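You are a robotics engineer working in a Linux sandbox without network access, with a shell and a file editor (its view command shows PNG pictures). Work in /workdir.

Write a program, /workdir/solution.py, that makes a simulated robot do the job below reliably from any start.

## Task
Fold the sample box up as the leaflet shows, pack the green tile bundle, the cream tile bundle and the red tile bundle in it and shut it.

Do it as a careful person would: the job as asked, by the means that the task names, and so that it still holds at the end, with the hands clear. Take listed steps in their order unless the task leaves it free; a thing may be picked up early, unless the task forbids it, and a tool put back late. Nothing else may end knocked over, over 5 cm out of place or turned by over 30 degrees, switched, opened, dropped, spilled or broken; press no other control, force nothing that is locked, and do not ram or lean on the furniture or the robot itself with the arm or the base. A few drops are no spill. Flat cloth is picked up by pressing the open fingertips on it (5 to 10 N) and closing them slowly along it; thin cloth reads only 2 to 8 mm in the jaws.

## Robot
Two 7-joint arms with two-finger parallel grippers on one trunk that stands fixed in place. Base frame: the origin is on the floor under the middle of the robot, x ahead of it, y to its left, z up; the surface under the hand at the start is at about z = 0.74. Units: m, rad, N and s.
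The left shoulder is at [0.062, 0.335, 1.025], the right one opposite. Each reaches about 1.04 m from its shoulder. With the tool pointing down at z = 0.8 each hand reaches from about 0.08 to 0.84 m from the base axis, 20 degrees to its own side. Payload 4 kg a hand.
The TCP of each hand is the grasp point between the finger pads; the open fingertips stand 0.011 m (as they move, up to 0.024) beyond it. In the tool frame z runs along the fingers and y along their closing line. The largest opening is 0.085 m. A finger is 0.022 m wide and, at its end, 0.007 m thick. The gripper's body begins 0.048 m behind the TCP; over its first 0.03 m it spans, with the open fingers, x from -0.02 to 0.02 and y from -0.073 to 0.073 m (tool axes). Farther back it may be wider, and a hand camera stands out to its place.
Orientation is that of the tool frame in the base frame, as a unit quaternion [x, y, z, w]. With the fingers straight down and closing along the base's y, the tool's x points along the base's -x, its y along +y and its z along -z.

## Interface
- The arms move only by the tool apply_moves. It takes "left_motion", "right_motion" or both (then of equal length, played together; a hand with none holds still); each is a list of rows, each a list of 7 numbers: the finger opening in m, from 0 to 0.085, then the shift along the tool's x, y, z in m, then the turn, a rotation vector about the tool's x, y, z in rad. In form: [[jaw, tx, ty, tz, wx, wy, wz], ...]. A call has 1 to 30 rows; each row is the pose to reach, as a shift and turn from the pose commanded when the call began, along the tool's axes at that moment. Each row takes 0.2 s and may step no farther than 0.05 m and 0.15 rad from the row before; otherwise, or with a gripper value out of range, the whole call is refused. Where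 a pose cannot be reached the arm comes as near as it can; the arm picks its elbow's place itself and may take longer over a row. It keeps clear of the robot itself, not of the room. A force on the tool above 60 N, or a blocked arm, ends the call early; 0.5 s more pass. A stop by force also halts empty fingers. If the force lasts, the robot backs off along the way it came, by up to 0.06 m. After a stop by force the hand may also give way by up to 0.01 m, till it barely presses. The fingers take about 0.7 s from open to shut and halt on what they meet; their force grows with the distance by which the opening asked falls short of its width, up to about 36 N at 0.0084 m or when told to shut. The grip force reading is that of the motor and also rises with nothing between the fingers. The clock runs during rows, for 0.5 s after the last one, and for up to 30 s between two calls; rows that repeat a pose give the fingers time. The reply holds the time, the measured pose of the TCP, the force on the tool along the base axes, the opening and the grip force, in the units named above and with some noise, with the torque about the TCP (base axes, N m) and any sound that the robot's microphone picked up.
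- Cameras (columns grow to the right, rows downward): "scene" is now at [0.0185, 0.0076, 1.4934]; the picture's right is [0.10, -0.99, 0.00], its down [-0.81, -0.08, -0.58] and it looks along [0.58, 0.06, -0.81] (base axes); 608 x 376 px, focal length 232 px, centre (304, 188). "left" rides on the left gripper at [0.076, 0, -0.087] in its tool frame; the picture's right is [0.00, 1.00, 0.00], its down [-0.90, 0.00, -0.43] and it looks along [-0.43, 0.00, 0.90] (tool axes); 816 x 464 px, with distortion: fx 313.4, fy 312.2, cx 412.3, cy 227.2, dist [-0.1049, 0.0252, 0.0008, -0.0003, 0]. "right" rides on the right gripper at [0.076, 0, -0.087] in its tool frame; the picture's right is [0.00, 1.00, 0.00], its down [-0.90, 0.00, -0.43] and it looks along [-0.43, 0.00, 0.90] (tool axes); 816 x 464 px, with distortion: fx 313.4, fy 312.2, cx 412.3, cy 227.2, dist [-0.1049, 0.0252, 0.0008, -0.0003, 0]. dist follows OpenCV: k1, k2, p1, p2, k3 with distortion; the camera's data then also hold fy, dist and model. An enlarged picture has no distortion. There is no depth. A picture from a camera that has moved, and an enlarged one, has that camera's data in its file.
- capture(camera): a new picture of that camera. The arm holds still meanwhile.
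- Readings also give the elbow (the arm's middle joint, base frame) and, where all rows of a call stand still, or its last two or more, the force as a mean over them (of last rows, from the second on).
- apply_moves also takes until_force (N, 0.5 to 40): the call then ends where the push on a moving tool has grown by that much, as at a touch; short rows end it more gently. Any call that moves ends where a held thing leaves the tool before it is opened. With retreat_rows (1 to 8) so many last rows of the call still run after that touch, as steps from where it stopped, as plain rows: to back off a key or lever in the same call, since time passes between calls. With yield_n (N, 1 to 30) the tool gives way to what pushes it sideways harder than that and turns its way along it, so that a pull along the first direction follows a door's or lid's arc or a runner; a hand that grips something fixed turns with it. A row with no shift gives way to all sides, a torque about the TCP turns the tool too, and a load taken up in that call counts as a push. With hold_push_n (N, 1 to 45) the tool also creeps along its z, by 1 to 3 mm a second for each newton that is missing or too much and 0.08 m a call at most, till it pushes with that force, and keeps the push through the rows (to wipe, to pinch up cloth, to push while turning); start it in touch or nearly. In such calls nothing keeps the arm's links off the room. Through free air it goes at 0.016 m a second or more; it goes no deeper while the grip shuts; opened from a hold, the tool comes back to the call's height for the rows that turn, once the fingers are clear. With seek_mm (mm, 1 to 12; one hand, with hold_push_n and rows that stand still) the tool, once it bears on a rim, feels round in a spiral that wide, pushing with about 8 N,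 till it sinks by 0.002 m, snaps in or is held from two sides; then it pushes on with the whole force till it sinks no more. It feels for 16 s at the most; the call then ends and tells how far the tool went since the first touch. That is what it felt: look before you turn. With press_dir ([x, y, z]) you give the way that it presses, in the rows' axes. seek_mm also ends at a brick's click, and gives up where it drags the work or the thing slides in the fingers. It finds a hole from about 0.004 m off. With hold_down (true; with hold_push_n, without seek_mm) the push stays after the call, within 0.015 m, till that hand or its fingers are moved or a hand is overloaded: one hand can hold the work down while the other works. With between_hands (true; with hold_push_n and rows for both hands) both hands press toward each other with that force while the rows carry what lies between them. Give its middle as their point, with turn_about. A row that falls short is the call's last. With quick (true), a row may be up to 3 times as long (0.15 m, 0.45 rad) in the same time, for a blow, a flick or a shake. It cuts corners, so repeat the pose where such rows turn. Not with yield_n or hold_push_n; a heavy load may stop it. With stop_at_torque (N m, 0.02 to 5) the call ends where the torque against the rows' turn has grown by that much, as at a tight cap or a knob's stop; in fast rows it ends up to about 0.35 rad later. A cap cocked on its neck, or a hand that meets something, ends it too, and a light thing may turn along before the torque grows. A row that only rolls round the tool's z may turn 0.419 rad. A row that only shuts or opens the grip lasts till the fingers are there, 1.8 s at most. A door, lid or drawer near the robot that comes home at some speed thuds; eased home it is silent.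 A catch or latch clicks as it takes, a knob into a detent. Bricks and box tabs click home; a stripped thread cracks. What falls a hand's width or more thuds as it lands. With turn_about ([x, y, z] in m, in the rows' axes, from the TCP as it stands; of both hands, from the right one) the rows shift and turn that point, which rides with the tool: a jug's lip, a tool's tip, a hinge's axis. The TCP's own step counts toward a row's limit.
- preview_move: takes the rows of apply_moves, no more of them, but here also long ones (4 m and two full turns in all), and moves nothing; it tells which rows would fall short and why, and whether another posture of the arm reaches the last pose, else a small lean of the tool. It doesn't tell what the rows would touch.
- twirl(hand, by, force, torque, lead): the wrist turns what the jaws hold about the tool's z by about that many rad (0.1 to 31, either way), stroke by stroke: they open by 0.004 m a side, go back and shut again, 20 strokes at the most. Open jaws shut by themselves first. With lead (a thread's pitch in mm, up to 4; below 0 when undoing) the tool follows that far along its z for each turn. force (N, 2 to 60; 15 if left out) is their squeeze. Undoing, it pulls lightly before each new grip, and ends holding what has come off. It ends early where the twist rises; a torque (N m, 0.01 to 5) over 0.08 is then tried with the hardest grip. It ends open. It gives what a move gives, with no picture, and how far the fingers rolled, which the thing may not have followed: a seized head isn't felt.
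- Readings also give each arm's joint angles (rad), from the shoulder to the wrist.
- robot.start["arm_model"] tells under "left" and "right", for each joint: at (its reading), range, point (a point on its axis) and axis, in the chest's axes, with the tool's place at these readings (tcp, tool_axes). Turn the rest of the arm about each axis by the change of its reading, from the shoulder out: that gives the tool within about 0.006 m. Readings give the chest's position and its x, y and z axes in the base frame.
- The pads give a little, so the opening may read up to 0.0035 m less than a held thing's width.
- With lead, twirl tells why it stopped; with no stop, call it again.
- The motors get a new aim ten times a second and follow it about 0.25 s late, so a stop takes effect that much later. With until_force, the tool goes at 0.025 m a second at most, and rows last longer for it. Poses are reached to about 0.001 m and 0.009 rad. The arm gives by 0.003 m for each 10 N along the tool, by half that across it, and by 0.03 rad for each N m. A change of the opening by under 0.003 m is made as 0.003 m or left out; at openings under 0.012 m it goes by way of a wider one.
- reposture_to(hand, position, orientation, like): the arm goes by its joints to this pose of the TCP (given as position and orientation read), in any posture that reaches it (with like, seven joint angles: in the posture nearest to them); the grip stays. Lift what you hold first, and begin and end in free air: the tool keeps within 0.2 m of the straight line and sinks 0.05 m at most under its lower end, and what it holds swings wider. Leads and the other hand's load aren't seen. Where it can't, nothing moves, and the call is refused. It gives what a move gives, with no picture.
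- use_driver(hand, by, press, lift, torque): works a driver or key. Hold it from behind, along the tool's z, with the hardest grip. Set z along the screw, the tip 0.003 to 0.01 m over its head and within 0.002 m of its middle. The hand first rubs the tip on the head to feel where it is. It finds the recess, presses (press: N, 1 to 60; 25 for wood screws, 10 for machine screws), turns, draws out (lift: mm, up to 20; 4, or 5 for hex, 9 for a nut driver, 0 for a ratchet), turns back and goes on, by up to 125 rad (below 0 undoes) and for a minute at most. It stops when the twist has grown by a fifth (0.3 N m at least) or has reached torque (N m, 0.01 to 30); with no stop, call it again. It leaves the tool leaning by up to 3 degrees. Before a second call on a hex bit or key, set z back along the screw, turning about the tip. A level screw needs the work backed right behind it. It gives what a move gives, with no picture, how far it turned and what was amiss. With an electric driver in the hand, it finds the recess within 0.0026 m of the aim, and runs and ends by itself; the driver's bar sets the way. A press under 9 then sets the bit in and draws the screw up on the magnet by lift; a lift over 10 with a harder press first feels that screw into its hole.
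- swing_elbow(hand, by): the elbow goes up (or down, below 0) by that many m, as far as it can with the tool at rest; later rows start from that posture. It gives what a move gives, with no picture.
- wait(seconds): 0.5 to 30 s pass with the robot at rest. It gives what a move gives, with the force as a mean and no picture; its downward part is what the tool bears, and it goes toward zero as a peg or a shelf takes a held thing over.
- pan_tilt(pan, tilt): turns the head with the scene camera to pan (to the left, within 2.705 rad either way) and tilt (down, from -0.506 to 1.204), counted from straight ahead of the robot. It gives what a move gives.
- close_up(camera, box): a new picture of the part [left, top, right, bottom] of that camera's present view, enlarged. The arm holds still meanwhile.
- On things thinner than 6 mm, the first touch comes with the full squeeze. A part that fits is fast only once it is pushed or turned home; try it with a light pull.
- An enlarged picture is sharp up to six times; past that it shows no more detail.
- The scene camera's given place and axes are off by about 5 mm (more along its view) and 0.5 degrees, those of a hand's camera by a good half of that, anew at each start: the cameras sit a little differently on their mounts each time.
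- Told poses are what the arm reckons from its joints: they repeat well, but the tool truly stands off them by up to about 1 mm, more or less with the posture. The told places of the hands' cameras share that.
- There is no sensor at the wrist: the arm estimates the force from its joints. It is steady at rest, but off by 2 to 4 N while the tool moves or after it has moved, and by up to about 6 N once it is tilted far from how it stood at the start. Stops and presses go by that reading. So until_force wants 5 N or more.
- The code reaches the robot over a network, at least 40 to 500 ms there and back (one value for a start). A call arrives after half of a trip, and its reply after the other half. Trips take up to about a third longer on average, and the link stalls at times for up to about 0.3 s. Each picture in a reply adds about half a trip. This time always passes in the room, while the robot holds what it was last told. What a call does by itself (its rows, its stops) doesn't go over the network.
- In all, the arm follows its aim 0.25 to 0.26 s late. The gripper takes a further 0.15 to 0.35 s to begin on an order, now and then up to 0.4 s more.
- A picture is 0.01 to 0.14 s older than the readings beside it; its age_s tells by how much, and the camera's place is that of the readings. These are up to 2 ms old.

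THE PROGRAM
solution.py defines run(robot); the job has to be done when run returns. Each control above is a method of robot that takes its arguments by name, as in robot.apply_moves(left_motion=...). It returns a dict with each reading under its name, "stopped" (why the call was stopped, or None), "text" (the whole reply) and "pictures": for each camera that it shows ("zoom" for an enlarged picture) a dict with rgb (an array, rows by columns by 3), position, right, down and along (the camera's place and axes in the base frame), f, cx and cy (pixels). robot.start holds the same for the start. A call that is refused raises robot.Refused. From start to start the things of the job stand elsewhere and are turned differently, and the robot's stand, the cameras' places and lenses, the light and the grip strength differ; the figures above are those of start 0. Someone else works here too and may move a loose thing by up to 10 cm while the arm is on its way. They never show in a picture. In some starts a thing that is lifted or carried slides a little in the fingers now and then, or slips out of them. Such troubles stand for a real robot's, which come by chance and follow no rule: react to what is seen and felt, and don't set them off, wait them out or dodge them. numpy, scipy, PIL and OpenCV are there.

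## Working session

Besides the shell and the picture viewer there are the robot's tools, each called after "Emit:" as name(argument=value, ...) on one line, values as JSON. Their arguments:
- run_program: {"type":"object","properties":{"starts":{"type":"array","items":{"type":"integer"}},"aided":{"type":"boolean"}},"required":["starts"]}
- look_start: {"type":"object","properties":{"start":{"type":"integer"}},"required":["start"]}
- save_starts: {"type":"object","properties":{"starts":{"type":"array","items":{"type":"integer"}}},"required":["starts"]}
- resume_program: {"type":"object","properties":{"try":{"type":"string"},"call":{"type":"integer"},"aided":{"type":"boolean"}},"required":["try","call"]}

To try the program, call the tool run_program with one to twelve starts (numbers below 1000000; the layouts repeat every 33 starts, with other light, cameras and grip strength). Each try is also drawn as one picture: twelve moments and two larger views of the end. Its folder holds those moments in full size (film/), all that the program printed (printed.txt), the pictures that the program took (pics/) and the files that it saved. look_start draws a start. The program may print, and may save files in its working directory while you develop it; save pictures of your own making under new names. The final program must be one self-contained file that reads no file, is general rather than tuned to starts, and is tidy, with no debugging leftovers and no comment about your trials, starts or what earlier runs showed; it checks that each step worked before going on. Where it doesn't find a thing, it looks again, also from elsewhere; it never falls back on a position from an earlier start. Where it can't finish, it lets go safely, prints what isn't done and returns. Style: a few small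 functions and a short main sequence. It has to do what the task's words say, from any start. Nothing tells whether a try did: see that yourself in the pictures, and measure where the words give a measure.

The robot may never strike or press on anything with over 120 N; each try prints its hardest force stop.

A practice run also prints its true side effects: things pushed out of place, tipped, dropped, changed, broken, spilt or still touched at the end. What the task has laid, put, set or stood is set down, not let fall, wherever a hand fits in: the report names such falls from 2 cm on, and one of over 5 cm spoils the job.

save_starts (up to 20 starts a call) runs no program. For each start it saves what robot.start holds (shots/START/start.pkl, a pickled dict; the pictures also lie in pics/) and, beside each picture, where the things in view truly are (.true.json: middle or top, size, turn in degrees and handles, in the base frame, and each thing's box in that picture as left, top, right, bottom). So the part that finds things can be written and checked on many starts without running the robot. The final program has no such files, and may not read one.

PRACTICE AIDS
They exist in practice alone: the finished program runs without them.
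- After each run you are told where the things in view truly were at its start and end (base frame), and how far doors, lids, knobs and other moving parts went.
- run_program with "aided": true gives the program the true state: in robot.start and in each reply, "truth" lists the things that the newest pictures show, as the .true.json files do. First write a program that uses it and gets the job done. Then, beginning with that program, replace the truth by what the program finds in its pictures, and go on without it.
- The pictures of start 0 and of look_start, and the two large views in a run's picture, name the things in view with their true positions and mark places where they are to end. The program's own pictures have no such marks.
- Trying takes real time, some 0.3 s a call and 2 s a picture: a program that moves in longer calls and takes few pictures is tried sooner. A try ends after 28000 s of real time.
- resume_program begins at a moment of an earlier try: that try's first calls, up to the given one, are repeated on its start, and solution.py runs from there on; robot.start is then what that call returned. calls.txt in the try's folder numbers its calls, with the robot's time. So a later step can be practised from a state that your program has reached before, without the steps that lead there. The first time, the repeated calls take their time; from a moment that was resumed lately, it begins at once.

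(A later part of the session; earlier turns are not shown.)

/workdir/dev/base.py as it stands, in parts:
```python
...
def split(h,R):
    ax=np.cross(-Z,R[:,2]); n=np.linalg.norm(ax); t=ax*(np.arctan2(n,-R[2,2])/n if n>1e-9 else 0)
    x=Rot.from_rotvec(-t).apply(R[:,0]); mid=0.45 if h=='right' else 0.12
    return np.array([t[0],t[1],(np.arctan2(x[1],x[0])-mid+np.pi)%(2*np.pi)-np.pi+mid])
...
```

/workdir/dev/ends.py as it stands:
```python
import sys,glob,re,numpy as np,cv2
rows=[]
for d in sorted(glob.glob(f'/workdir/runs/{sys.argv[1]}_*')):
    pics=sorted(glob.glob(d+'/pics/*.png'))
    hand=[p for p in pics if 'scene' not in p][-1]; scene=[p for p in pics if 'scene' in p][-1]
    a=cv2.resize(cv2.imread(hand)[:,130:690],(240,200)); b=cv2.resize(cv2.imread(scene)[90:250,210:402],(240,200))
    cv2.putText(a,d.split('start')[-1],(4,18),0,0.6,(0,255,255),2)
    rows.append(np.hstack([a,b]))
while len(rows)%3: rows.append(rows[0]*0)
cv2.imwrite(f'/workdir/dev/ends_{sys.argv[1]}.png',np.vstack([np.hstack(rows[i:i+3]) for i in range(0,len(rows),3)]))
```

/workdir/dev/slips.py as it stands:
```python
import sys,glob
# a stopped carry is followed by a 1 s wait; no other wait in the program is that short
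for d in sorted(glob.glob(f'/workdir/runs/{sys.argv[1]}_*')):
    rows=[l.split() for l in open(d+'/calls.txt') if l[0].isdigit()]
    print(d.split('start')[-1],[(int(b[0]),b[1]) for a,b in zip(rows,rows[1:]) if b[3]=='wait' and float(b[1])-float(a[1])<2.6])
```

View /workdir/dev/ends_088.png

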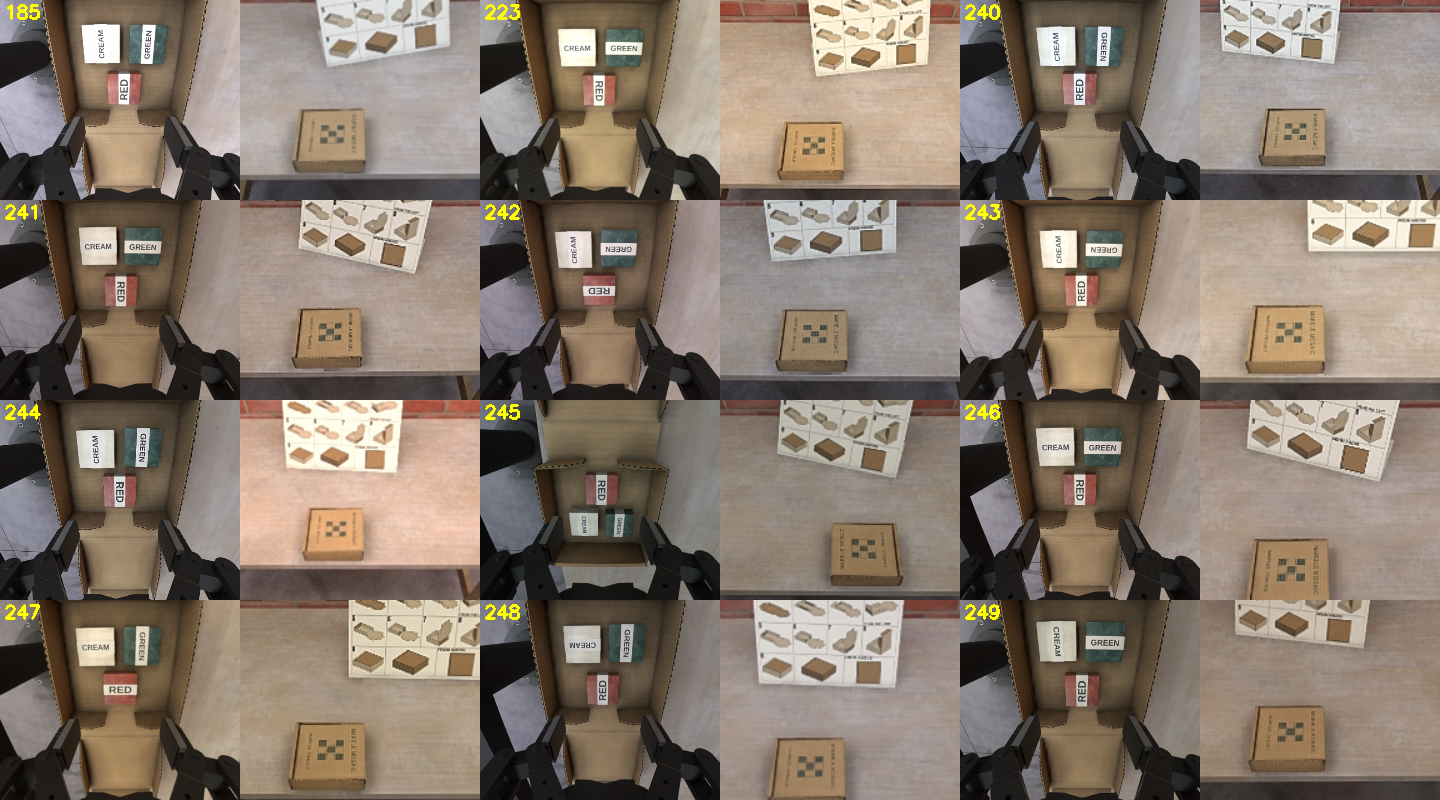

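Emit:
run_program(starts=[250,252,253,254,255,257,258,259,260,261,262,263])

```text
start 250: the program ran to its end; ended at 686 s after 261 calls; force stops 0; side effects: none; picture: runs/089_start250/film.png
truly, at the start (base frame, m): sample box middle [0.52, -0.004, 0.741], turned 169.0 degrees; green tile bundle middle [0.467, 0.259, 0.749], turned -129.0 degrees; sample box inside top [0.52, -0.005, 0.743], turned 169.0 degrees; cream tile bundle middle [0.558, 0.342, 0.749], turned 95.0 degrees; red tile bundle middle [0.404, -0.498, 0.749], turned 159.0 degrees; sample box back wall middle [0.498, -0.114, 0.741], turned to -0.0 degrees (shut 90.0, open 0.0); sample box lid middle [0.477, -0.219, 0.741], turned to 0.0 degrees (shut 90.0, open 0.0); sample box left back ear middle [0.603, -0.135, 0.741], turned to 0.0 degrees (shut 90.0, open 0.0); sample box left lid wing middle [0.571, -0.241, 0.741], turned to 0.0 degrees (shut 90.0, open 0.0); sample box right back ear middle [0.393, -0.092, 0.741], turned to 0.0 degrees (shut 90.0, open 0.0); sample box right lid wing middle [0.381, -0.203, 0.741], turned to 0.0 degrees (shut 90.0, open 0.0); sample box left side middle [0.625, -0.025, 0.741], turned to -0.0 degrees (shut 90.0, open 0.0); sample box lid flap middle [0.456, -0.319, 0.741], turned to 0.0 degrees (shut 90.0, open 0.0); sample box inner wall middle [0.554, 0.163, 0.741], turned to -0.0 degrees (shut 90.0, open 0.0); sample box right side middle [0.415, 0.018, 0.741], turned to -0.0 degrees (shut 90.0, open 0.0); sample box right front ear middle [0.438, 0.128, 0.741], turned to -0.0 degrees (shut 90.0, open 0.0)
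truly, at the end (base frame, m): sample box middle [0.421, 0.071, 0.741], turned -180.0 degrees; green tile bundle middle [0.446, 0.093, 0.752], turned -90.0 degrees; sample box inside top [0.421, 0.07, 0.743], turned -180.0 degrees; cream tile bundle middle [0.385, 0.093, 0.752], turned 91.0 degrees
truly, parts that move: sample box back wall turns from 90 (shut) to 0 (open) degrees: -0 at the start, -0 to 90.5 on the way, 87.7 at the end; sample box lid turns from 90 (shut) to 0 (open) degrees: 0 at the start, -1.8 to 94.5 on the way, 94.5 at the end; sample box left back ear turns from 90 (shut) to 0 (open) degrees: 0 at the start, -32.6 to 143.8 on the way, 89.5 at the end; sample box left lid wing turns from 90 (shut) to 0 (open) degrees: 0 at the start, -0.1 to 159.1 on the way, 94.4 at the end; sample box right back ear turns from 90 (shut) to 0 (open) degrees: 0 at the start, -40.4 to 146.3 on the way, 89.5 at the end; sample box right lid wing turns from 90 (shut) to 0 (open) degrees: 0 at the start, -0.2 to 159.6 on the way, 94.8 at the end; sample box left side turns from 90 (shut) to 0 (open) degrees: -0 at the start, -0 to 147.9 on the way, 89.6 at the end; sample box lid flap turns from 90 (shut) to 0 (open) degrees: 0 at the start, 0 to 101.4 on the way, 85.2 at the end
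The box is folded, packed and shut.

start 252: the program ran to its end; ended at 700 s after 273 calls; force stops 0; side effects: none; picture: runs/089_start252/film.png
truly, at the start (base frame, m): sample box middle [0.599, -0.023, 0.741], turned 12.0 degrees; green tile bundle middle [0.838, 0.146, 0.749], turned -32.0 degrees; sample box inside top [0.599, -0.022, 0.743], turned 12.0 degrees; cream tile bundle middle [0.682, 0.302, 0.749], turned 116.0 degrees; red tile bundle middle [0.767, -0.494, 0.749], turned 28.0 degrees; sample box left front ear middle [0.517, -0.155, 0.741], turned to -0.0 degrees (shut 90.0, open 0.0); sample box left side middle [0.494, -0.045, 0.741], turned to -0.0 degrees (shut 90.0, open 0.0); sample box front wall middle [0.622, -0.133, 0.741], turned to -0.0 degrees (shut 90.0, open 0.0); sample box wall top middle [0.628, -0.162, 0.741], turned to -0.0 degrees (shut 90.0, open 0.0); sample box inner wall middle [0.634, -0.19, 0.741], turned to -0.0 degrees (shut 90.0, open 0.0); sample box left back ear middle [0.472, 0.064, 0.741], turned to 0.0 degrees (shut 90.0, open 0.0); sample box back wall middle [0.576, 0.086, 0.741], turned to -0.0 degrees (shut 90.0, open 0.0); sample box right front ear middle [0.727, -0.112, 0.741], turned to -0.0 degrees (shut 90.0, open 0.0); sample box right side middle [0.704, -0.002, 0.741], turned to -0.0 degrees (shut 90.0, open 0.0)
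truly, at the end (base frame, m): sample box middle [0.523, -0.071, 0.741], turned 0.0 degrees; green tile bundle middle [0.556, -0.094, 0.752], turned -1.0 degrees; sample box inside top [0.523, -0.069, 0.743], turned 0.0 degrees; cream tile bundle middle [0.496, -0.093, 0.752], turned 90.0 degrees
truly, parts that move: sample box left front ear turns from 90 (shut) to 0 (open) degrees: -0 at the start, -27.9 to 150.1 on the way, 89.6 at the end; sample box left side turns from 90 (shut) to 0 (open) degrees: -0 at the start, -0.3 to 146.7 on the way, 89.9 at the end; sample box front wall turns from 90 (shut) to 0 (open) degrees: -0 at the start, -0 to 90.7 on the way, 89.5 at the end; sample box wall top turns from 90 (shut) to 0 (open) degrees: -0 at the start, -0 to 98.3 on the way, 87.3 at the end; sample box inner wall turns from 90 (shut) to 0 (open) degrees: -0 at the start, -0 to 108.6 on the way, 91.9 at the end; sample box left back ear turns from 90 (shut) to 0 (open) degrees: 0 at the start, -27.9 to 147.4 on the way, 89.5 at the end; sample box back wall turns from 90 (shut) to 0 (open) degrees: -0 at the start, -1.7 to 90.5 on the way, 87.7 at the end; sample box right front ear turns from 90 (shut) to 0 (open) degrees: -0 at the start, -26.4 to 144 on the way, 89.6 at the end
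The box is folded, packed and shut.

start 253: the program ran to its end; ended at 641 s after 257 calls; force stops 0; side effects: none; picture: runs/089_start253/film.png
truly, at the start (base frame, m): sample box middle [0.59, 0.041, 0.741], turned -152.0 degrees; green tile bundle middle [0.761, 0.208, 0.749], turned -146.0 degrees; sample box inside top [0.59, 0.04, 0.743], turned -152.0 degrees; cream tile bundle middle [0.522, 0.309, 0.749], turned 156.0 degrees; red tile bundle middle [0.614, -0.444, 0.749], turned 120.0 degrees; sample box inner wall middle [0.509, 0.19, 0.741], turned to -0.0 degrees (shut 90.0, open 0.0); sample box left front ear middle [0.63, 0.191, 0.741], turned to -0.0 degrees (shut 90.0, open 0.0); sample box wall top middle [0.523, 0.165, 0.741], turned to -0.0 degrees (shut 90.0, open 0.0); sample box front wall middle [0.536, 0.14, 0.741], turned to -0.0 degrees (shut 90.0, open 0.0); sample box right back ear middle [0.549, -0.108, 0.741], turned to 0.0 degrees (shut 90.0, open 0.0); sample box right front ear middle [0.442, 0.089, 0.741], turned to -0.0 degrees (shut 90.0, open 0.0); sample box right side middle [0.495, -0.01, 0.741], turned to -0.0 degrees (shut 90.0, open 0.0); sample box left side middle [0.684, 0.092, 0.741], turned to -0.0 degrees (shut 90.0, open 0.0); sample box right lid wing middle [0.61, -0.201, 0.741], turned to 0.0 degrees (shut 90.0, open 0.0); sample box back wall middle [0.643, -0.058, 0.741], turned to -0.0 degrees (shut 90.0, open 0.0); sample box lid middle [0.694, -0.152, 0.741], turned to 0.0 degrees (shut 90.0, open 0.0)
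truly, at the end (base frame, m): sample box middle [0.473, 0.071, 0.741], turned 180.0 degrees; green tile bundle middle [0.504, 0.092, 0.752], turned -180.0 degrees; sample box inside top [0.473, 0.069, 0.743], turned 180.0 degrees; cream tile bundle middle [0.443, 0.092, 0.752], turned 180.0 degrees
truly, parts that move: sample box inner wall turns from 90 (shut) to 0 (open) degrees: -0 at the start, -0 to 109.6 on the way, 90 at the end; sample box left front ear turns from 90 (shut) to 0 (open) degrees: -0 at the start, -27.9 to 145 on the way, 89.6 at the end; sample box wall top turns from 90 (shut) to 0 (open) degrees: -0 at the start, -0 to 98 on the way, 89.2 at the end; sample box front wall turns from 90 (shut) to 0 (open) degrees: -0 at the start, -0 to 90.5 on the way, 89.4 at the end; sample box right back ear turns from 90 (shut) to 0 (open) degrees: 0 at the start, -34 to 148.3 on the way, 89.5 at the end; sample box right front ear turns from 90 (shut) to 0 (open) degrees: -0 at the start, -34.1 to 147.3 on the way, 89.6 at the end; sample box right side turns from 90 (shut) to 0 (open) degrees: -0 at the start, -0.3 to 148.2 on the way, 89.6 at the end; sample box left side turns from 90 (shut) to 0 (open) degrees: -0 at the start, -0 to 146.7 on the way, 89.7 at the end
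The box is folded, packed and shut.

start 254: the program ran to its end; ended at 694 s after 265 calls; force stops 0; side effects: none; picture: runs/089_start254/film.png
truly, at the start (base frame, m): sample box middle [0.625, -0.031, 0.741], turned -178.0 degrees; green tile bundle middle [0.747, 0.242, 0.749], turned -41.0 degrees; sample box inside top [0.625, -0.032, 0.743], turned -178.0 degrees; cream tile bundle middle [0.608, 0.424, 0.749], turned 103.0 degrees; red tile bundle middle [0.657, -0.402, 0.749], turned 80.0 degrees; sample box right back ear middle [0.521, -0.145, 0.741], turned to 0.0 degrees (shut 90.0, open 0.0); sample box right lid wing middle [0.534, -0.256, 0.741], turned to 0.0 degrees (shut 90.0, open 0.0); sample box back wall middle [0.628, -0.143, 0.741], turned to -0.0 degrees (shut 90.0, open 0.0); sample box lid middle [0.631, -0.25, 0.741], turned to 0.0 degrees (shut 90.0, open 0.0); sample box right side middle [0.517, -0.034, 0.741], turned to -0.0 degrees (shut 90.0, open 0.0); sample box right front ear middle [0.514, 0.079, 0.741], turned to -0.0 degrees (shut 90.0, open 0.0); sample box inner wall middle [0.62, 0.139, 0.741], turned to -0.0 degrees (shut 90.0, open 0.0); sample box wall top middle [0.621, 0.11, 0.741], turned to -0.0 degrees (shut 90.0, open 0.0); sample box lid flap middle [0.634, -0.352, 0.741], turned to 0.0 degrees (shut 90.0, open 0.0); sample box front wall middle [0.621, 0.082, 0.741], turned to -0.0 degrees (shut 90.0, open 0.0); sample box left lid wing middle [0.728, -0.25, 0.741], turned to 0.0 degrees (shut 90.0, open 0.0)
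truly, at the end (base frame, m): sample box middle [0.477, 0.071, 0.741], turned 180.0 degrees; green tile bundle middle [0.505, 0.093, 0.752], turned 0.0 degrees; sample box inside top [0.477, 0.069, 0.743], turned 180.0 degrees; cream tile bundle middle [0.446, 0.092, 0.752], turned 90.0 degrees
truly, parts that move: sample box right back ear turns from 90 (shut) to 0 (open) degrees: 0 at the start, -40.5 to 146.9 on the way, 89.5 at the end; sample box right lid wing turns from 90 (shut) to 0 (open) degrees: 0 at the start, 0 to 160.9 on the way, 94.6 at the end; sample box back wall turns from 90 (shut) to 0 (open) degrees: -0 at the start, -1.7 to 90.5 on the way, 87.7 at the end; sample box lid turns from 90 (shut) to 0 (open) degrees: 0 at the start, -3.2 to 94.4 on the way, 94.4 at the end; sample box right side turns from 90 (shut) to 0 (open) degrees: -0 at the start, -0.2 to 149.7 on the way, 89.5 at the end; sample box right front ear turns from 90 (shut) to 0 (open) degrees: -0 at the start, -40.6 to 146.2 on the way, 89.6 at the end; sample box inner wall turns from 90 (shut) to 0 (open) degrees: -0 at the start, -0 to 107.4 on the way, 91.7 at the end; sample box wall top turns from 90 (shut) to 0 (open) degrees: -0 at the start, -0 to 98.1 on the way, 87.5 at the end
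The box is folded, packed and shut.

start 255: the program ran to its end; ended at 704 s after 260 calls; force stops 0; side effects: none; picture: runs/089_start255/film.png
truly, at the start (base frame, m): sample box middle [0.504, -0.038, 0.741], turned -27.0 degrees; green tile bundle middle [0.48, 0.26, 0.749], turned 46.0 degrees; sample box inside top [0.505, -0.036, 0.743], turned -27.0 degrees; cream tile bundle middle [0.424, 0.36, 0.749], turned -177.0 degrees; red tile bundle middle [0.539, -0.416, 0.749], turned -13.0 degrees; sample box right front ear middle [0.549, -0.186, 0.741], turned to -0.0 degrees (shut 90.0, open 0.0); sample box front wall middle [0.454, -0.138, 0.741], turned to -0.0 degrees (shut 90.0, open 0.0); sample box wall top middle [0.441, -0.164, 0.741], turned to -0.0 degrees (shut 90.0, open 0.0); sample box right side middle [0.6, -0.086, 0.741], turned to -0.0 degrees (shut 90.0, open 0.0); sample box inner wall middle [0.428, -0.189, 0.741], turned to -0.0 degrees (shut 90.0, open 0.0); sample box left front ear middle [0.358, -0.09, 0.741], turned to -0.0 degrees (shut 90.0, open 0.0); sample box left side middle [0.409, 0.011, 0.741], turned to -0.0 degrees (shut 90.0, open 0.0); sample box left back ear middle [0.459, 0.11, 0.741], turned to 0.0 degrees (shut 90.0, open 0.0); sample box left lid wing middle [0.518, 0.205, 0.741], turned to 0.0 degrees (shut 90.0, open 0.0); sample box right back ear middle [0.65, 0.014, 0.741], turned to 0.0 degrees (shut 90.0, open 0.0); sample box back wall middle [0.555, 0.063, 0.741], turned to -0.0 degrees (shut 90.0, open 0.0)
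truly, at the end (base frame, m): sample box middle [0.422, -0.071, 0.741], turned 0.0 degrees; green tile bundle middle [0.449, -0.093, 0.752], turned 0.0 degrees; sample box inside top [0.422, -0.069, 0.743], turned 0.0 degrees; cream tile bundle middle [0.389, -0.094, 0.752], turned 180.0 degrees
truly, parts that move: sample box right front ear turns from 90 (shut) to 0 (open) degrees: -0 at the start, -28 to 143.9 on the way, 89.6 at the end; sample box front wall turns from 90 (shut) to 0 (open) degrees: -0 at the start, -0 to 90.6 on the way, 89.5 at the end; sample box wall top turns from 90 (shut) to 0 (open) degrees: -0 at the start, -0 to 98.4 on the way, 91.8 at the end; sample box right side turns from 90 (shut) to 0 (open) degrees: -0 at the start, -0 to 146.8 on the way, 91.2 at the end; sample box inner wall turns from 90 (shut) to 0 (open) degrees: -0 at the start, -0 to 108.5 on the way, 87.4 at the end; sample box left front ear turns from 90 (shut) to 0 (open) degrees: -0 at the start, -27.9 to 146.4 on the way, 89.6 at the end; sample box left side turns from 90 (shut) to 0 (open) degrees: -0 at the start, -0.9 to 146.6 on the way, 89.7 at the end; sample box left back ear turns from 90 (shut) to 0 (open) degrees: 0 at the start, -27.9 to 146.2 on the way, 89.5 at the end
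The box is folded, packed and shut.

start 257: the program ran to its end; ended at 766 s after 267 calls; force stops 0; side effects: none; picture: runs/089_start257/film.png
truly, at the start (base frame, m): sample box middle [0.663, -0.06, 0.741], turned 174.0 degrees; green tile bundle middle [0.845, 0.182, 0.749], turned -108.0 degrees; sample box inside top [0.662, -0.062, 0.743], turned 174.0 degrees; cream tile bundle middle [0.73, 0.237, 0.749], turned 117.0 degrees; red tile bundle middle [0.585, -0.474, 0.749], turned -171.0 degrees; sample box right lid wing middle [0.545, -0.272, 0.741], turned to 0.0 degrees (shut 90.0, open 0.0); sample box right back ear middle [0.545, -0.161, 0.741], turned to 0.0 degrees (shut 90.0, open 0.0); sample box lid middle [0.641, -0.278, 0.741], turned to 0.0 degrees (shut 90.0, open 0.0); sample box lid flap middle [0.631, -0.38, 0.741], turned to 0.0 degrees (shut 90.0, open 0.0); sample box back wall middle [0.652, -0.172, 0.741], turned to -0.0 degrees (shut 90.0, open 0.0); sample box left lid wing middle [0.737, -0.291, 0.741], turned to 0.0 degrees (shut 90.0, open 0.0); sample box right side middle [0.556, -0.05, 0.741], turned to -0.0 degrees (shut 90.0, open 0.0); sample box left back ear middle [0.758, -0.182, 0.741], turned to 0.0 degrees (shut 90.0, open 0.0); sample box left side middle [0.769, -0.07, 0.741], turned to -0.0 degrees (shut 90.0, open 0.0); sample box right front ear middle [0.567, 0.062, 0.741], turned to -0.0 degrees (shut 90.0, open 0.0)
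truly, at the end (base frame, m): sample box middle [0.564, 0.071, 0.741], turned -180.0 degrees; green tile bundle middle [0.591, 0.093, 0.752], turned -90.0 degrees; sample box inside top [0.564, 0.07, 0.743], turned -180.0 degrees; cream tile bundle middle [0.533, 0.092, 0.752], turned 90.0 degrees
truly, parts that move: sample box right lid wing turns from 90 (shut) to 0 (open) degrees: 0 at the start, 0 to 159.2 on the way, 94.6 at the end; sample box right back ear turns from 90 (shut) to 0 (open) degrees: 0 at the start, -27.9 to 145.7 on the way, 89.5 at the end; sample box lid turns from 90 (shut) to 0 (open) degrees: 0 at the start, -2.1 to 93.6 on the way, 93.6 at the end; sample box lid flap turns from 90 (shut) to 0 (open) degrees: 0 at the start, 0 to 102.5 on the way, 86.1 at the end; sample box back wall turns from 90 (shut) to 0 (open) degrees: -0 at the start, -1.7 to 90.5 on the way, 87.6 at the end; sample box left lid wing turns from 90 (shut) to 0 (open) degrees: 0 at the start, 0 to 157.2 on the way, 93.9 at the end; sample box right side turns from 90 (shut) to 0 (open) degrees: -0 at the start, -0.1 to 146.7 on the way, 90.1 at the end; sample box left back ear turns from 90 (shut) to 0 (open) degrees: 0 at the start, -25.6 to 146.2 on the way, 89.5 at the end
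The box is folded, packed and shut.

start 258: the program ran to its end; ended at 777 s after 288 calls; force stops 0; side effects: none; picture: runs/089_start258/film.png
truly, at the start (base frame, m): sample box middle [0.573, 0.073, 0.741], turned -171.0 degrees; green tile bundle middle [0.854, 0.324, 0.749], turned 88.0 degrees; sample box inside top [0.574, 0.071, 0.743], turned -171.0 degrees; cream tile bundle middle [0.453, 0.341, 0.749], turned 39.0 degrees; red tile bundle middle [0.572, -0.436, 0.749], turned -88.0 degrees; sample box right lid wing middle [0.514, -0.163, 0.741], turned to 0.0 degrees (shut 90.0, open 0.0); sample box lid middle [0.609, -0.143, 0.741], turned to 0.0 degrees (shut 90.0, open 0.0); sample box right back ear middle [0.486, -0.055, 0.741], turned to 0.0 degrees (shut 90.0, open 0.0); sample box back wall middle [0.592, -0.038, 0.741], turned to -0.0 degrees (shut 90.0, open 0.0); sample box lid flap middle [0.626, -0.244, 0.741], turned to 0.0 degrees (shut 90.0, open 0.0); sample box inner wall middle [0.545, 0.24, 0.741], turned to -0.0 degrees (shut 90.0, open 0.0); sample box wall top middle [0.55, 0.212, 0.741], turned to -0.0 degrees (shut 90.0, open 0.0); sample box right front ear middle [0.449, 0.166, 0.741], turned to -0.0 degrees (shut 90.0, open 0.0); sample box left lid wing middle [0.705, -0.131, 0.741], turned to 0.0 degrees (shut 90.0, open 0.0); sample box front wall middle [0.555, 0.184, 0.741], turned to -0.0 degrees (shut 90.0, open 0.0); sample box right side middle [0.468, 0.055, 0.741], turned to -0.0 degrees (shut 90.0, open 0.0)
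truly, at the end (base frame, m): sample box middle [0.477, 0.071, 0.741], turned 180.0 degrees; green tile bundle middle [0.505, 0.092, 0.752], turned 90.0 degrees; sample box inside top [0.477, 0.069, 0.743], turned 180.0 degrees; cream tile bundle middle [0.443, 0.091, 0.752], turned 0.0 degrees
truly, parts that move: sample box right lid wing turns from 90 (shut) to 0 (open) degrees: 0 at the start, 0 to 161 on the way, 94.5 at the end; sample box lid turns from 90 (shut) to 0 (open) degrees: 0 at the start, -1.9 to 93.9 on the way, 93.9 at the end; sample box right back ear turns from 90 (shut) to 0 (open) degrees: 0 at the start, -33.9 to 146.7 on the way, 89.5 at the end; sample box back wall turns from 90 (shut) to 0 (open) degrees: -0 at the start, -1.7 to 90.5 on the way, 88.2 at the end; sample box lid flap turns from 90 (shut) to 0 (open) degrees: 0 at the start, -0.1 to 102.2 on the way, 85.9 at the end; sample box inner wall turns from 90 (shut) to 0 (open) degrees: -0 at the start, -0 to 108.6 on the way, 88.9 at the end; sample box wall top turns from 90 (shut) to 0 (open) degrees: -0 at the start, -0 to 98.3 on the way, 90.3 at the end; sample box right front ear turns from 90 (shut) to 0 (open) degrees: -0 at the start, -34 to 148 on the way, 89.6 at the end
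The box is folded, packed and shut.

start 259: the program ran to its end; ended at 669 s after 262 calls; force stops 0; side effects: none; picture: runs/089_start259/film.png
truly, at the start (base frame, m): sample box middle [0.536, -0.075, 0.741], turned -26.0 degrees; green tile bundle middle [0.453, 0.371, 0.749], turned 170.0 degrees; sample box inside top [0.537, -0.074, 0.743], turned -26.0 degrees; cream tile bundle middle [0.605, 0.429, 0.749], turned -114.0 degrees; red tile bundle middle [0.451, -0.377, 0.749], turned -44.0 degrees; sample box left front ear middle [0.391, -0.13, 0.741], turned to -0.0 degrees (shut 90.0, open 0.0); sample box front wall middle [0.487, -0.176, 0.741], turned to -0.0 degrees (shut 90.0, open 0.0); sample box wall top middle [0.475, -0.202, 0.741], turned to -0.0 degrees (shut 90.0, open 0.0); sample box left lid wing middle [0.547, 0.167, 0.741], turned to 0.0 degrees (shut 90.0, open 0.0); sample box inner wall middle [0.462, -0.228, 0.741], turned to -0.0 degrees (shut 90.0, open 0.0); sample box left side middle [0.44, -0.029, 0.741], turned to -0.0 degrees (shut 90.0, open 0.0); sample box right front ear middle [0.583, -0.223, 0.741], turned to -0.0 degrees (shut 90.0, open 0.0); sample box left back ear middle [0.489, 0.072, 0.741], turned to 0.0 degrees (shut 90.0, open 0.0); sample box lid flap middle [0.677, 0.214, 0.741], turned to 0.0 degrees (shut 90.0, open 0.0); sample box lid middle [0.632, 0.122, 0.741], turned to 0.0 degrees (shut 90.0, open 0.0); sample box right side middle [0.633, -0.122, 0.741], turned to -0.0 degrees (shut 90.0, open 0.0)
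truly, at the end (base frame, m): sample box middle [0.419, -0.071, 0.741], turned 0.0 degrees; green tile bundle middle [0.454, -0.093, 0.752], turned 180.0 degrees; sample box inside top [0.419, -0.069, 0.743], turned 0.0 degrees; cream tile bundle middle [0.395, -0.092, 0.752], turned -90.0 degrees
truly, parts that move: sample box left front ear turns from 90 (shut) to 0 (open) degrees: -0 at the start, -47.4 to 148.4 on the way, 89.6 at the end; sample box front wall turns from 90 (shut) to 0 (open) degrees: -0 at the start, -0 to 90.5 on the way, 89.4 at the end; sample box wall top turns from 90 (shut) to 0 (open) degrees: -0 at the start, -0 to 98.2 on the way, 90.2 at the end; sample box left lid wing turns from 90 (shut) to 0 (open) degrees: 0 at the start, 0 to 160.2 on the way, 95.3 at the end; sample box inner wall turns from 90 (shut) to 0 (open) degrees: -0 at the start, -0 to 108.8 on the way, 89 at the end; sample box left side turns from 90 (shut) to 0 (open) degrees: -0 at the start, -0.1 to 151.5 on the way, 89.7 at the end; sample box right front ear turns from 90 (shut) to 0 (open) degrees: -0 at the start, -38.1 to 145.1 on the way, 89.6 at the end; sample box left back ear turns from 90 (shut) to 0 (open) degrees: 0 at the start, -47.4 to 146.2 on the way, 89.5 at the end
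The box is folded, packed and shut.

start 260: the program ran to its end; ended at 635 s after 244 calls; force stops 0; side effects: none; picture: runs/089_start260/film.png
truly, at the start (base frame, m): sample box middle [0.529, 0.062, 0.741], turned 14.0 degrees; green tile bundle middle [0.627, 0.485, 0.749], turned 30.0 degrees; sample box inside top [0.528, 0.064, 0.743], turned 14.0 degrees; cream tile bundle middle [0.761, 0.361, 0.749], turned -22.0 degrees; red tile bundle middle [0.703, 0.098, 0.749], turned 78.0 degrees; sample box left front ear middle [0.452, -0.073, 0.741], turned to -0.0 degrees (shut 90.0, open 0.0); sample box left side middle [0.425, 0.036, 0.741], turned to -0.0 degrees (shut 90.0, open 0.0); sample box front wall middle [0.556, -0.047, 0.741], turned to -0.0 degrees (shut 90.0, open 0.0); sample box wall top middle [0.563, -0.075, 0.741], turned to -0.0 degrees (shut 90.0, open 0.0); sample box inner wall middle [0.57, -0.102, 0.741], turned to -0.0 degrees (shut 90.0, open 0.0); sample box right front ear middle [0.66, -0.021, 0.741], turned to -0.0 degrees (shut 90.0, open 0.0); sample box left back ear middle [0.398, 0.145, 0.741], turned to 0.0 degrees (shut 90.0, open 0.0); sample box right side middle [0.633, 0.088, 0.741], turned to -0.0 degrees (shut 90.0, open 0.0); sample box lid flap middle [0.451, 0.374, 0.741], turned to 0.0 degrees (shut 90.0, open 0.0); sample box back wall middle [0.501, 0.171, 0.741], turned to -0.0 degrees (shut 90.0, open 0.0); sample box lid middle [0.475, 0.275, 0.741], turned to 0.0 degrees (shut 90.0, open 0.0)
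truly, at the end (base frame, m): sample box middle [0.474, -0.069, 0.741], turned 0.0 degrees; green tile bundle middle [0.502, -0.091, 0.752], turned 0.0 degrees; sample box inside top [0.474, -0.067, 0.743], turned 0.0 degrees; cream tile bundle middle [0.442, -0.09, 0.752], turned 0.0 degrees; red tile bundle middle [0.474, -0.025, 0.752], turned 0.0 degrees
truly, parts that move: sample box left front ear turns from 90 (shut) to 0 (open) degrees: -0 at the start, -36.8 to 147.7 on the way, 89.6 at the end; sample box left side turns from 90 (shut) to 0 (open) degrees: -0 at the start, -0.3 to 148.8 on the way, 89.5 at the end; sample box front wall turns from 90 (shut) to 0 (open) degrees: -0 at the start, -0 to 90.6 on the way, 89.4 at the end; sample box wall top turns from 90 (shut) to 0 (open) degrees: -0 at the start, -0.1 to 98.1 on the way, 88.7 at the end; sample box inner wall turns from 90 (shut) to 0 (open) degrees: -0 at the start, -0 to 108.2 on the way, 90.5 at the end; sample box right front ear turns from 90 (shut) to 0 (open) degrees: -0 at the start, -27.9 to 144.2 on the way, 89.6 at the end; sample box left back ear turns from 90 (shut) to 0 (open) degrees: 0 at the start, -36.8 to 145 on the way, 89.5 at the end; sample box right side turns from 90 (shut) to 0 (open) degrees: -0 at the start, -0 to 146.7 on the way, 89.7 at the end
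The box is folded, packed and shut.

start 261: the program ran to its end; ended at 730 s after 256 calls; force stops 0; side effects: none; picture: runs/089_start261/film.png
truly, at the start (base frame, m): sample box middle [0.654, 0.19, 0.741], turned 167.0 degrees; green tile bundle middle [0.739, 0.431, 0.749], turned 79.0 degrees; sample box inside top [0.654, 0.188, 0.743], turned 167.0 degrees; cream tile bundle middle [0.639, 0.45, 0.749], turned 71.0 degrees; red tile bundle middle [0.819, -0.201, 0.749], turned 168.0 degrees; sample box lid flap middle [0.582, -0.123, 0.741], turned to 0.0 degrees (shut 90.0, open 0.0); sample box right lid wing middle [0.51, -0.005, 0.741], turned to 0.0 degrees (shut 90.0, open 0.0); sample box lid middle [0.605, -0.024, 0.741], turned to 0.0 degrees (shut 90.0, open 0.0); sample box right front ear middle [0.575, 0.324, 0.741], turned to -0.0 degrees (shut 90.0, open 0.0); sample box inner wall middle [0.692, 0.355, 0.741], turned to -0.0 degrees (shut 90.0, open 0.0); sample box left lid wing middle [0.698, -0.049, 0.741], turned to 0.0 degrees (shut 90.0, open 0.0); sample box wall top middle [0.686, 0.328, 0.741], turned to -0.0 degrees (shut 90.0, open 0.0); sample box back wall middle [0.629, 0.081, 0.741], turned to -0.0 degrees (shut 90.0, open 0.0); sample box right back ear middle [0.525, 0.105, 0.741], turned to 0.0 degrees (shut 90.0, open 0.0); sample box front wall middle [0.679, 0.299, 0.741], turned to -0.0 degrees (shut 90.0, open 0.0); sample box left back ear middle [0.733, 0.057, 0.741], turned to 0.0 degrees (shut 90.0, open 0.0)
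truly, at the end (base frame, m): sample box middle [0.569, 0.069, 0.741], turned -180.0 degrees; green tile bundle middle [0.597, 0.091, 0.752], turned 90.0 degrees; sample box inside top [0.569, 0.067, 0.743], turned -180.0 degrees; cream tile bundle middle [0.536, 0.09, 0.752], turned 90.0 degrees
truly, parts that move: sample box lid flap turns from 90 (shut) to 0 (open) degrees: 0 at the start, 0 to 102.8 on the way, 88.5 at the end; sample box right lid wing turns from 90 (shut) to 0 (open) degrees: 0 at the start, -0.2 to 160.5 on the way, 94.7 at the end; sample box lid turns from 90 (shut) to 0 (open) degrees: 0 at the start, -2.3 to 91.5 on the way, 91.5 at the end; sample box right front ear turns from 90 (shut) to 0 (open) degrees: -0 at the start, -24.8 to 147.6 on the way, 89.6 at the end; sample box inner wall turns from 90 (shut) to 0 (open) degrees: -0 at the start, -0 to 108.3 on the way, 91.3 at the end; sample box left lid wing turns from 90 (shut) to 0 (open) degrees: 0 at the start, 0 to 156.1 on the way, 93.2 at the end; sample box wall top turns from 90 (shut) to 0 (open) degrees: -0 at the start, -0 to 97.6 on the way, 87.9 at the end; sample box back wall turns from 90 (shut) to 0 (open) degrees: -0 at the start, -1.7 to 90.5 on the way, 88.9 at the end
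The box is folded, packed and shut.

start 262: the program ran to its end; ended at 706 s after 271 calls; force stops 0; side effects: none; picture: runs/089_start262/film.png
truly, at the start (base frame, m): sample box middle [0.683, 0.217, 0.741], turned 166.0 degrees; green tile bundle middle [0.722, 0.506, 0.749], turned 153.0 degrees; sample box inside top [0.682, 0.216, 0.743], turned 166.0 degrees; cream tile bundle middle [0.819, 0.421, 0.749], turned 20.0 degrees; red tile bundle middle [0.915, -0.237, 0.749], turned 180.0 degrees; sample box lid flap middle [0.605, -0.095, 0.741], turned to 0.0 degrees (shut 90.0, open 0.0); sample box right lid wing middle [0.535, 0.025, 0.741], turned to 0.0 degrees (shut 90.0, open 0.0); sample box lid middle [0.63, 0.004, 0.741], turned to 0.0 degrees (shut 90.0, open 0.0); sample box right front ear middle [0.606, 0.352, 0.741], turned to -0.0 degrees (shut 90.0, open 0.0); sample box left lid wing middle [0.723, -0.022, 0.741], turned to 0.0 degrees (shut 90.0, open 0.0); sample box right side middle [0.579, 0.243, 0.741], turned to -0.0 degrees (shut 90.0, open 0.0); sample box right back ear middle [0.552, 0.135, 0.741], turned to 0.0 degrees (shut 90.0, open 0.0); sample box back wall middle [0.656, 0.108, 0.741], turned to -0.0 degrees (shut 90.0, open 0.0); sample box front wall middle [0.71, 0.326, 0.741], turned to -0.0 degrees (shut 90.0, open 0.0); sample box wall top middle [0.717, 0.354, 0.741], turned to -0.0 degrees (shut 90.0, open 0.0); sample box left back ear middle [0.76, 0.083, 0.741], turned to 0.0 degrees (shut 90.0, open 0.0)
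truly, at the end (base frame, m): sample box middle [0.621, 0.072, 0.741], turned -180.0 degrees; green tile bundle middle [0.655, 0.094, 0.752], turned 180.0 degrees; sample box inside top [0.621, 0.071, 0.743], turned -180.0 degrees; cream tile bundle middle [0.592, 0.093, 0.752], turned 0.0 degrees
truly, parts that move: sample box lid flap turns from 90 (shut) to 0 (open) degrees: 0 at the start, -0.1 to 100 on the way, 86 at the end; sample box right lid wing turns from 90 (shut) to 0 (open) degrees: 0 at the start, 0 to 160.4 on the way, 95 at the end; sample box lid turns from 90 (shut) to 0 (open) degrees: 0 at the start, -2.1 to 93.8 on the way, 93.8 at the end; sample box right front ear turns from 90 (shut) to 0 (open) degrees: -0 at the start, -27.9 to 147.4 on the way, 89.6 at the end; sample box left lid wing turns from 90 (shut) to 0 (open) degrees: 0 at the start, -0.2 to 158.9 on the way, 94.3 at the end; sample box right side turns from 90 (shut) to 0 (open) degrees: -0 at the start, -0.1 to 146.5 on the way, 89.8 at the end; sample box right back ear turns from 90 (shut) to 0 (open) degrees: 0 at the start, -27.9 to 146.4 on the way, 89.5 at the end; sample box back wall turns from 90 (shut) to 0 (open) degrees: -0 at the start, -1.7 to 90.5 on the way, 88.1 at the end
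The box is folded, packed and shut.

start 263: the program ran to its end; ended at 711 s after 266 calls; force stops 0; side effects: none; picture: runs/089_start263/film.png
truly, at the start (base frame, m): sample box middle [0.658, 0.109, 0.741], turned 169.0 degrees; green tile bundle middle [0.71, 0.413, 0.749], turned -111.0 degrees; sample box inside top [0.657, 0.108, 0.743], turned 169.0 degrees; cream tile bundle middle [0.508, 0.341, 0.749], turned 63.0 degrees; red tile bundle middle [0.78, -0.273, 0.749], turned 170.0 degrees; sample box right lid wing middle [0.519, -0.09, 0.741], turned to 0.0 degrees (shut 90.0, open 0.0); sample box lid middle [0.614, -0.106, 0.741], turned to 0.0 degrees (shut 90.0, open 0.0); sample box right back ear middle [0.531, 0.021, 0.741], turned to 0.0 degrees (shut 90.0, open 0.0); sample box back wall middle [0.635, -0.001, 0.741], turned to -0.0 degrees (shut 90.0, open 0.0); sample box lid flap middle [0.594, -0.206, 0.741], turned to 0.0 degrees (shut 90.0, open 0.0); sample box left lid wing middle [0.709, -0.128, 0.741], turned to 0.0 degrees (shut 90.0, open 0.0); sample box left back ear middle [0.741, -0.021, 0.741], turned to 0.0 degrees (shut 90.0, open 0.0); sample box right side middle [0.552, 0.13, 0.741], turned to -0.0 degrees (shut 90.0, open 0.0); sample box right front ear middle [0.575, 0.241, 0.741], turned to -0.0 degrees (shut 90.0, open 0.0); sample box left side middle [0.763, 0.088, 0.741], turned to -0.0 degrees (shut 90.0, open 0.0); sample box front wall middle [0.68, 0.219, 0.741], turned to -0.0 degrees (shut 90.0, open 0.0)
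truly, at the end (base frame, m): sample box middle [0.525, 0.071, 0.741], turned 180.0 degrees; green tile bundle middle [0.554, 0.094, 0.752], turned -90.0 degrees; sample box inside top [0.525, 0.069, 0.743], turned 180.0 degrees; cream tile bundle middle [0.493, 0.091, 0.752], turned 0.0 degrees
truly, parts that move: sample box right lid wing turns from 90 (shut) to 0 (open) degrees: 0 at the start, -0.2 to 159.8 on the way, 94.8 at the end; sample box lid turns from 90 (shut) to 0 (open) degrees: 0 at the start, -1.9 to 94.4 on the way, 94.4 at the end; sample box right back ear turns from 90 (shut) to 0 (open) degrees: 0 at the start, -27.9 to 145.5 on the way, 89.5 at the end; sample box back wall turns from 90 (shut) to 0 (open) degrees: -0 at the start, -1.7 to 90.5 on the way, 87.7 at the end; sample box lid flap turns from 90 (shut) to 0 (open) degrees: 0 at the start, 0 to 101.3 on the way, 85.4 at the end; sample box left lid wing turns from 90 (shut) to 0 (open) degrees: 0 at the start, -0.2 to 159.7 on the way, 95.4 at the end; sample box left back ear turns from 90 (shut) to 0 (open) degrees: 0 at the start, -27.1 to 144.5 on the way, 89.5 at the end; sample box right side turns from 90 (shut) to 0 (open) degrees: -0 at the start, -0.3 to 146.8 on the way, 89.8 at the end
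The box is folded, packed and shut.
```

```bash
cd /workdir && python dev/ends.py 089; python dev/slips.py 089; cat runs/089_*/printed.txt | sort | uniq -c
```

```text
250 [(206, '542.1')]
252 []
253 []
254 []
255 []
257 []
258 [(235, '630.2')]
259 []
260 []
261 []
262 []
263 []
     12 The box is folded, packed and shut.
```

View /workdir/dev/ends_089.png

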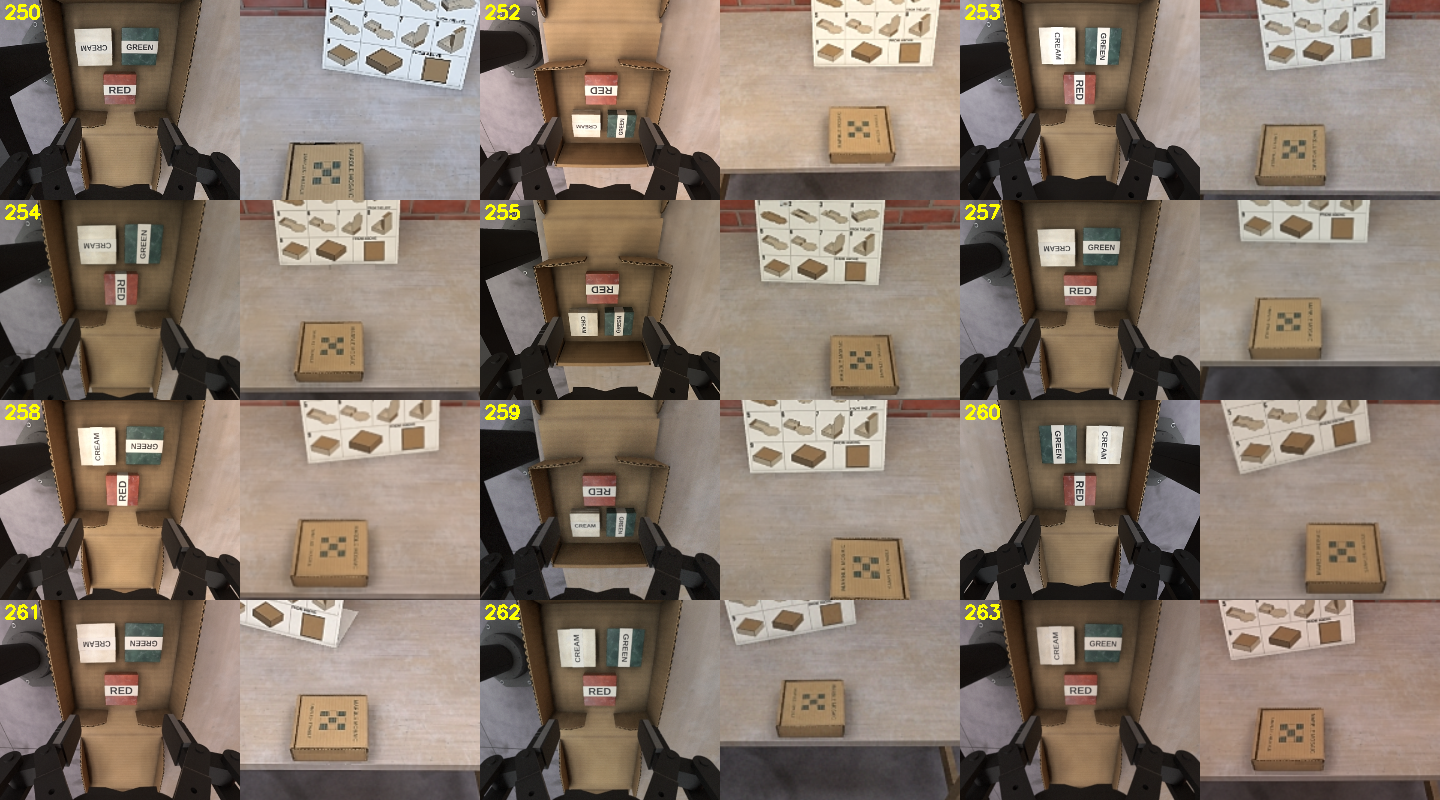

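```bash
cd /workdir && cat > dev/lifts.py <<'E'
import glob
for d in sorted(glob.glob('/workdir/runs/08[789]_*')):
    rows=[l.split() for l in open(d+'/calls.txt') if l[0].isdigit()]
    t=[float(r[1]) for r in rows]; dur=[0]+[b-a for a,b in zip(t,t[1:])]
    w=[i for i,r in enumerate(rows) if r[3]=='wait' and dur[i]>2.6]
    # waits: 4,12,12 | 10,10 front ears | 3,3 | 10,10 back ears | 10 back wall
    print(d.split('start')[-1], 'front', w[5]-w[4], [round(x,1) for x in dur[w[4]+3:w[4]+9]], 'back', w[9]-w[8])
E
python dev/lifts.py; cmp solution.py final_087.py && echo same; ls runs/089_start258/film | tail -4
```

```text
231 front 37 [2.5, 2.4, 1.6, 3.8, 5.3, 1.2] back 9
232 front 38 [2.7, 2.2, 1.7, 3.8, 5.5, 1.2] back 9
233 front 37 [2.6, 2.9, 1.6, 3.8, 5.4, 1.2] back 9
234 front 38 [2.8, 2.6, 1.9, 4.0, 5.7, 1.4] back 9
235 front 37 [2.7, 2.4, 1.7, 3.9, 5.5, 1.2] back 9
236 front 38 [2.6, 2.2, 1.8, 3.8, 5.4, 1.2] back 9
237 front 37 [2.7, 2.3, 1.7, 3.9, 5.5, 1.3] back 9
238 front 39 [2.5, 2.4, 1.6, 3.9, 5.5, 1.2] back 9
239 front 37 [2.6, 2.4, 1.5, 4.0, 5.4, 1.2] back 9
251 front 38 [2.6, 2.2, 1.5, 3.8, 5.3, 1.2] back 9
256 front 38 [3.6, 2.4, 1.8, 4.1, 5.6, 1.5] back 9
185 front 37 [3.2, 2.2, 1.5, 3.8, 5.4, 1.1] back 9
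223 front 37 [2.6, 2.2, 1.6, 3.8, 5.5, 1.2] back 9
240 front 38 [2.8, 2.5, 1.8, 4.0, 5.7, 1.4] back 9
241 front 38 [2.7, 2.3, 1.6, 4.0, 5.5, 1.3] back 9
242 front 37 [2.5, 2.3, 2.3, 3.8, 5.4, 1.1] back 9
243 front 38 [2.9, 2.5, 1.8, 4.0, 6.4, 1.6] back 9
244 front 38 [2.7, 3.0, 1.7, 4.0, 5.4, 1.3] back 9
245 front 40 [2.7, 3.0, 1.5, 3.8, 5.4, 1.2] back 9
246 front 38 [3.6, 2.5, 1.8, 4.0, 5.6, 1.5] back 9
247 front 38 [2.7, 3.0, 1.7, 3.8, 5.5, 1.4] back 9
248 front 38 [2.6, 2.5, 1.8, 3.9, 5.5, 1.3] back 9
249 front 38 [2.7, 2.3, 1.7, 3.8, 5.6, 1.5] back 9
250 front 38 [2.7, 2.5, 1.7, 3.9, 5.5, 1.3] back 9
252 front 39 [2.8, 2.2, 1.6, 3.9, 5.4, 1.2] back 9
253 front 37 [2.5, 2.3, 1.5, 3.8, 5.3, 1.2] back 9
254 front 37 [2.6, 2.5, 1.7, 3.9, 5.5, 1.2] back 9
255 front 37 [2.8, 2.5, 1.7, 3.9, 5.6, 1.5] back 9
257 front 37 [2.8, 2.5, 1.9, 4.1, 6.4, 1.5] back 9
258 front 38 [3.6, 2.6, 1.9, 4.1, 5.7, 1.5] back 9
259 front 38 [2.7, 2.4, 1.7, 3.8, 5.4, 1.3] back 9
260 front 37 [2.6, 2.2, 1.6, 3.8, 5.4, 1.2] back 9
261 front 37 [2.9, 3.1, 1.9, 4.0, 5.7, 1.4] back 9
262 front 37 [2.6, 2.3, 1.7, 3.9, 5.4, 1.3] back 9
263 front 37 [2.8, 2.5, 1.8, 3.9, 5.6, 1.4] back 9
same
08_514s.png
09_639s.png
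10_719s.png
11_777s.png
```

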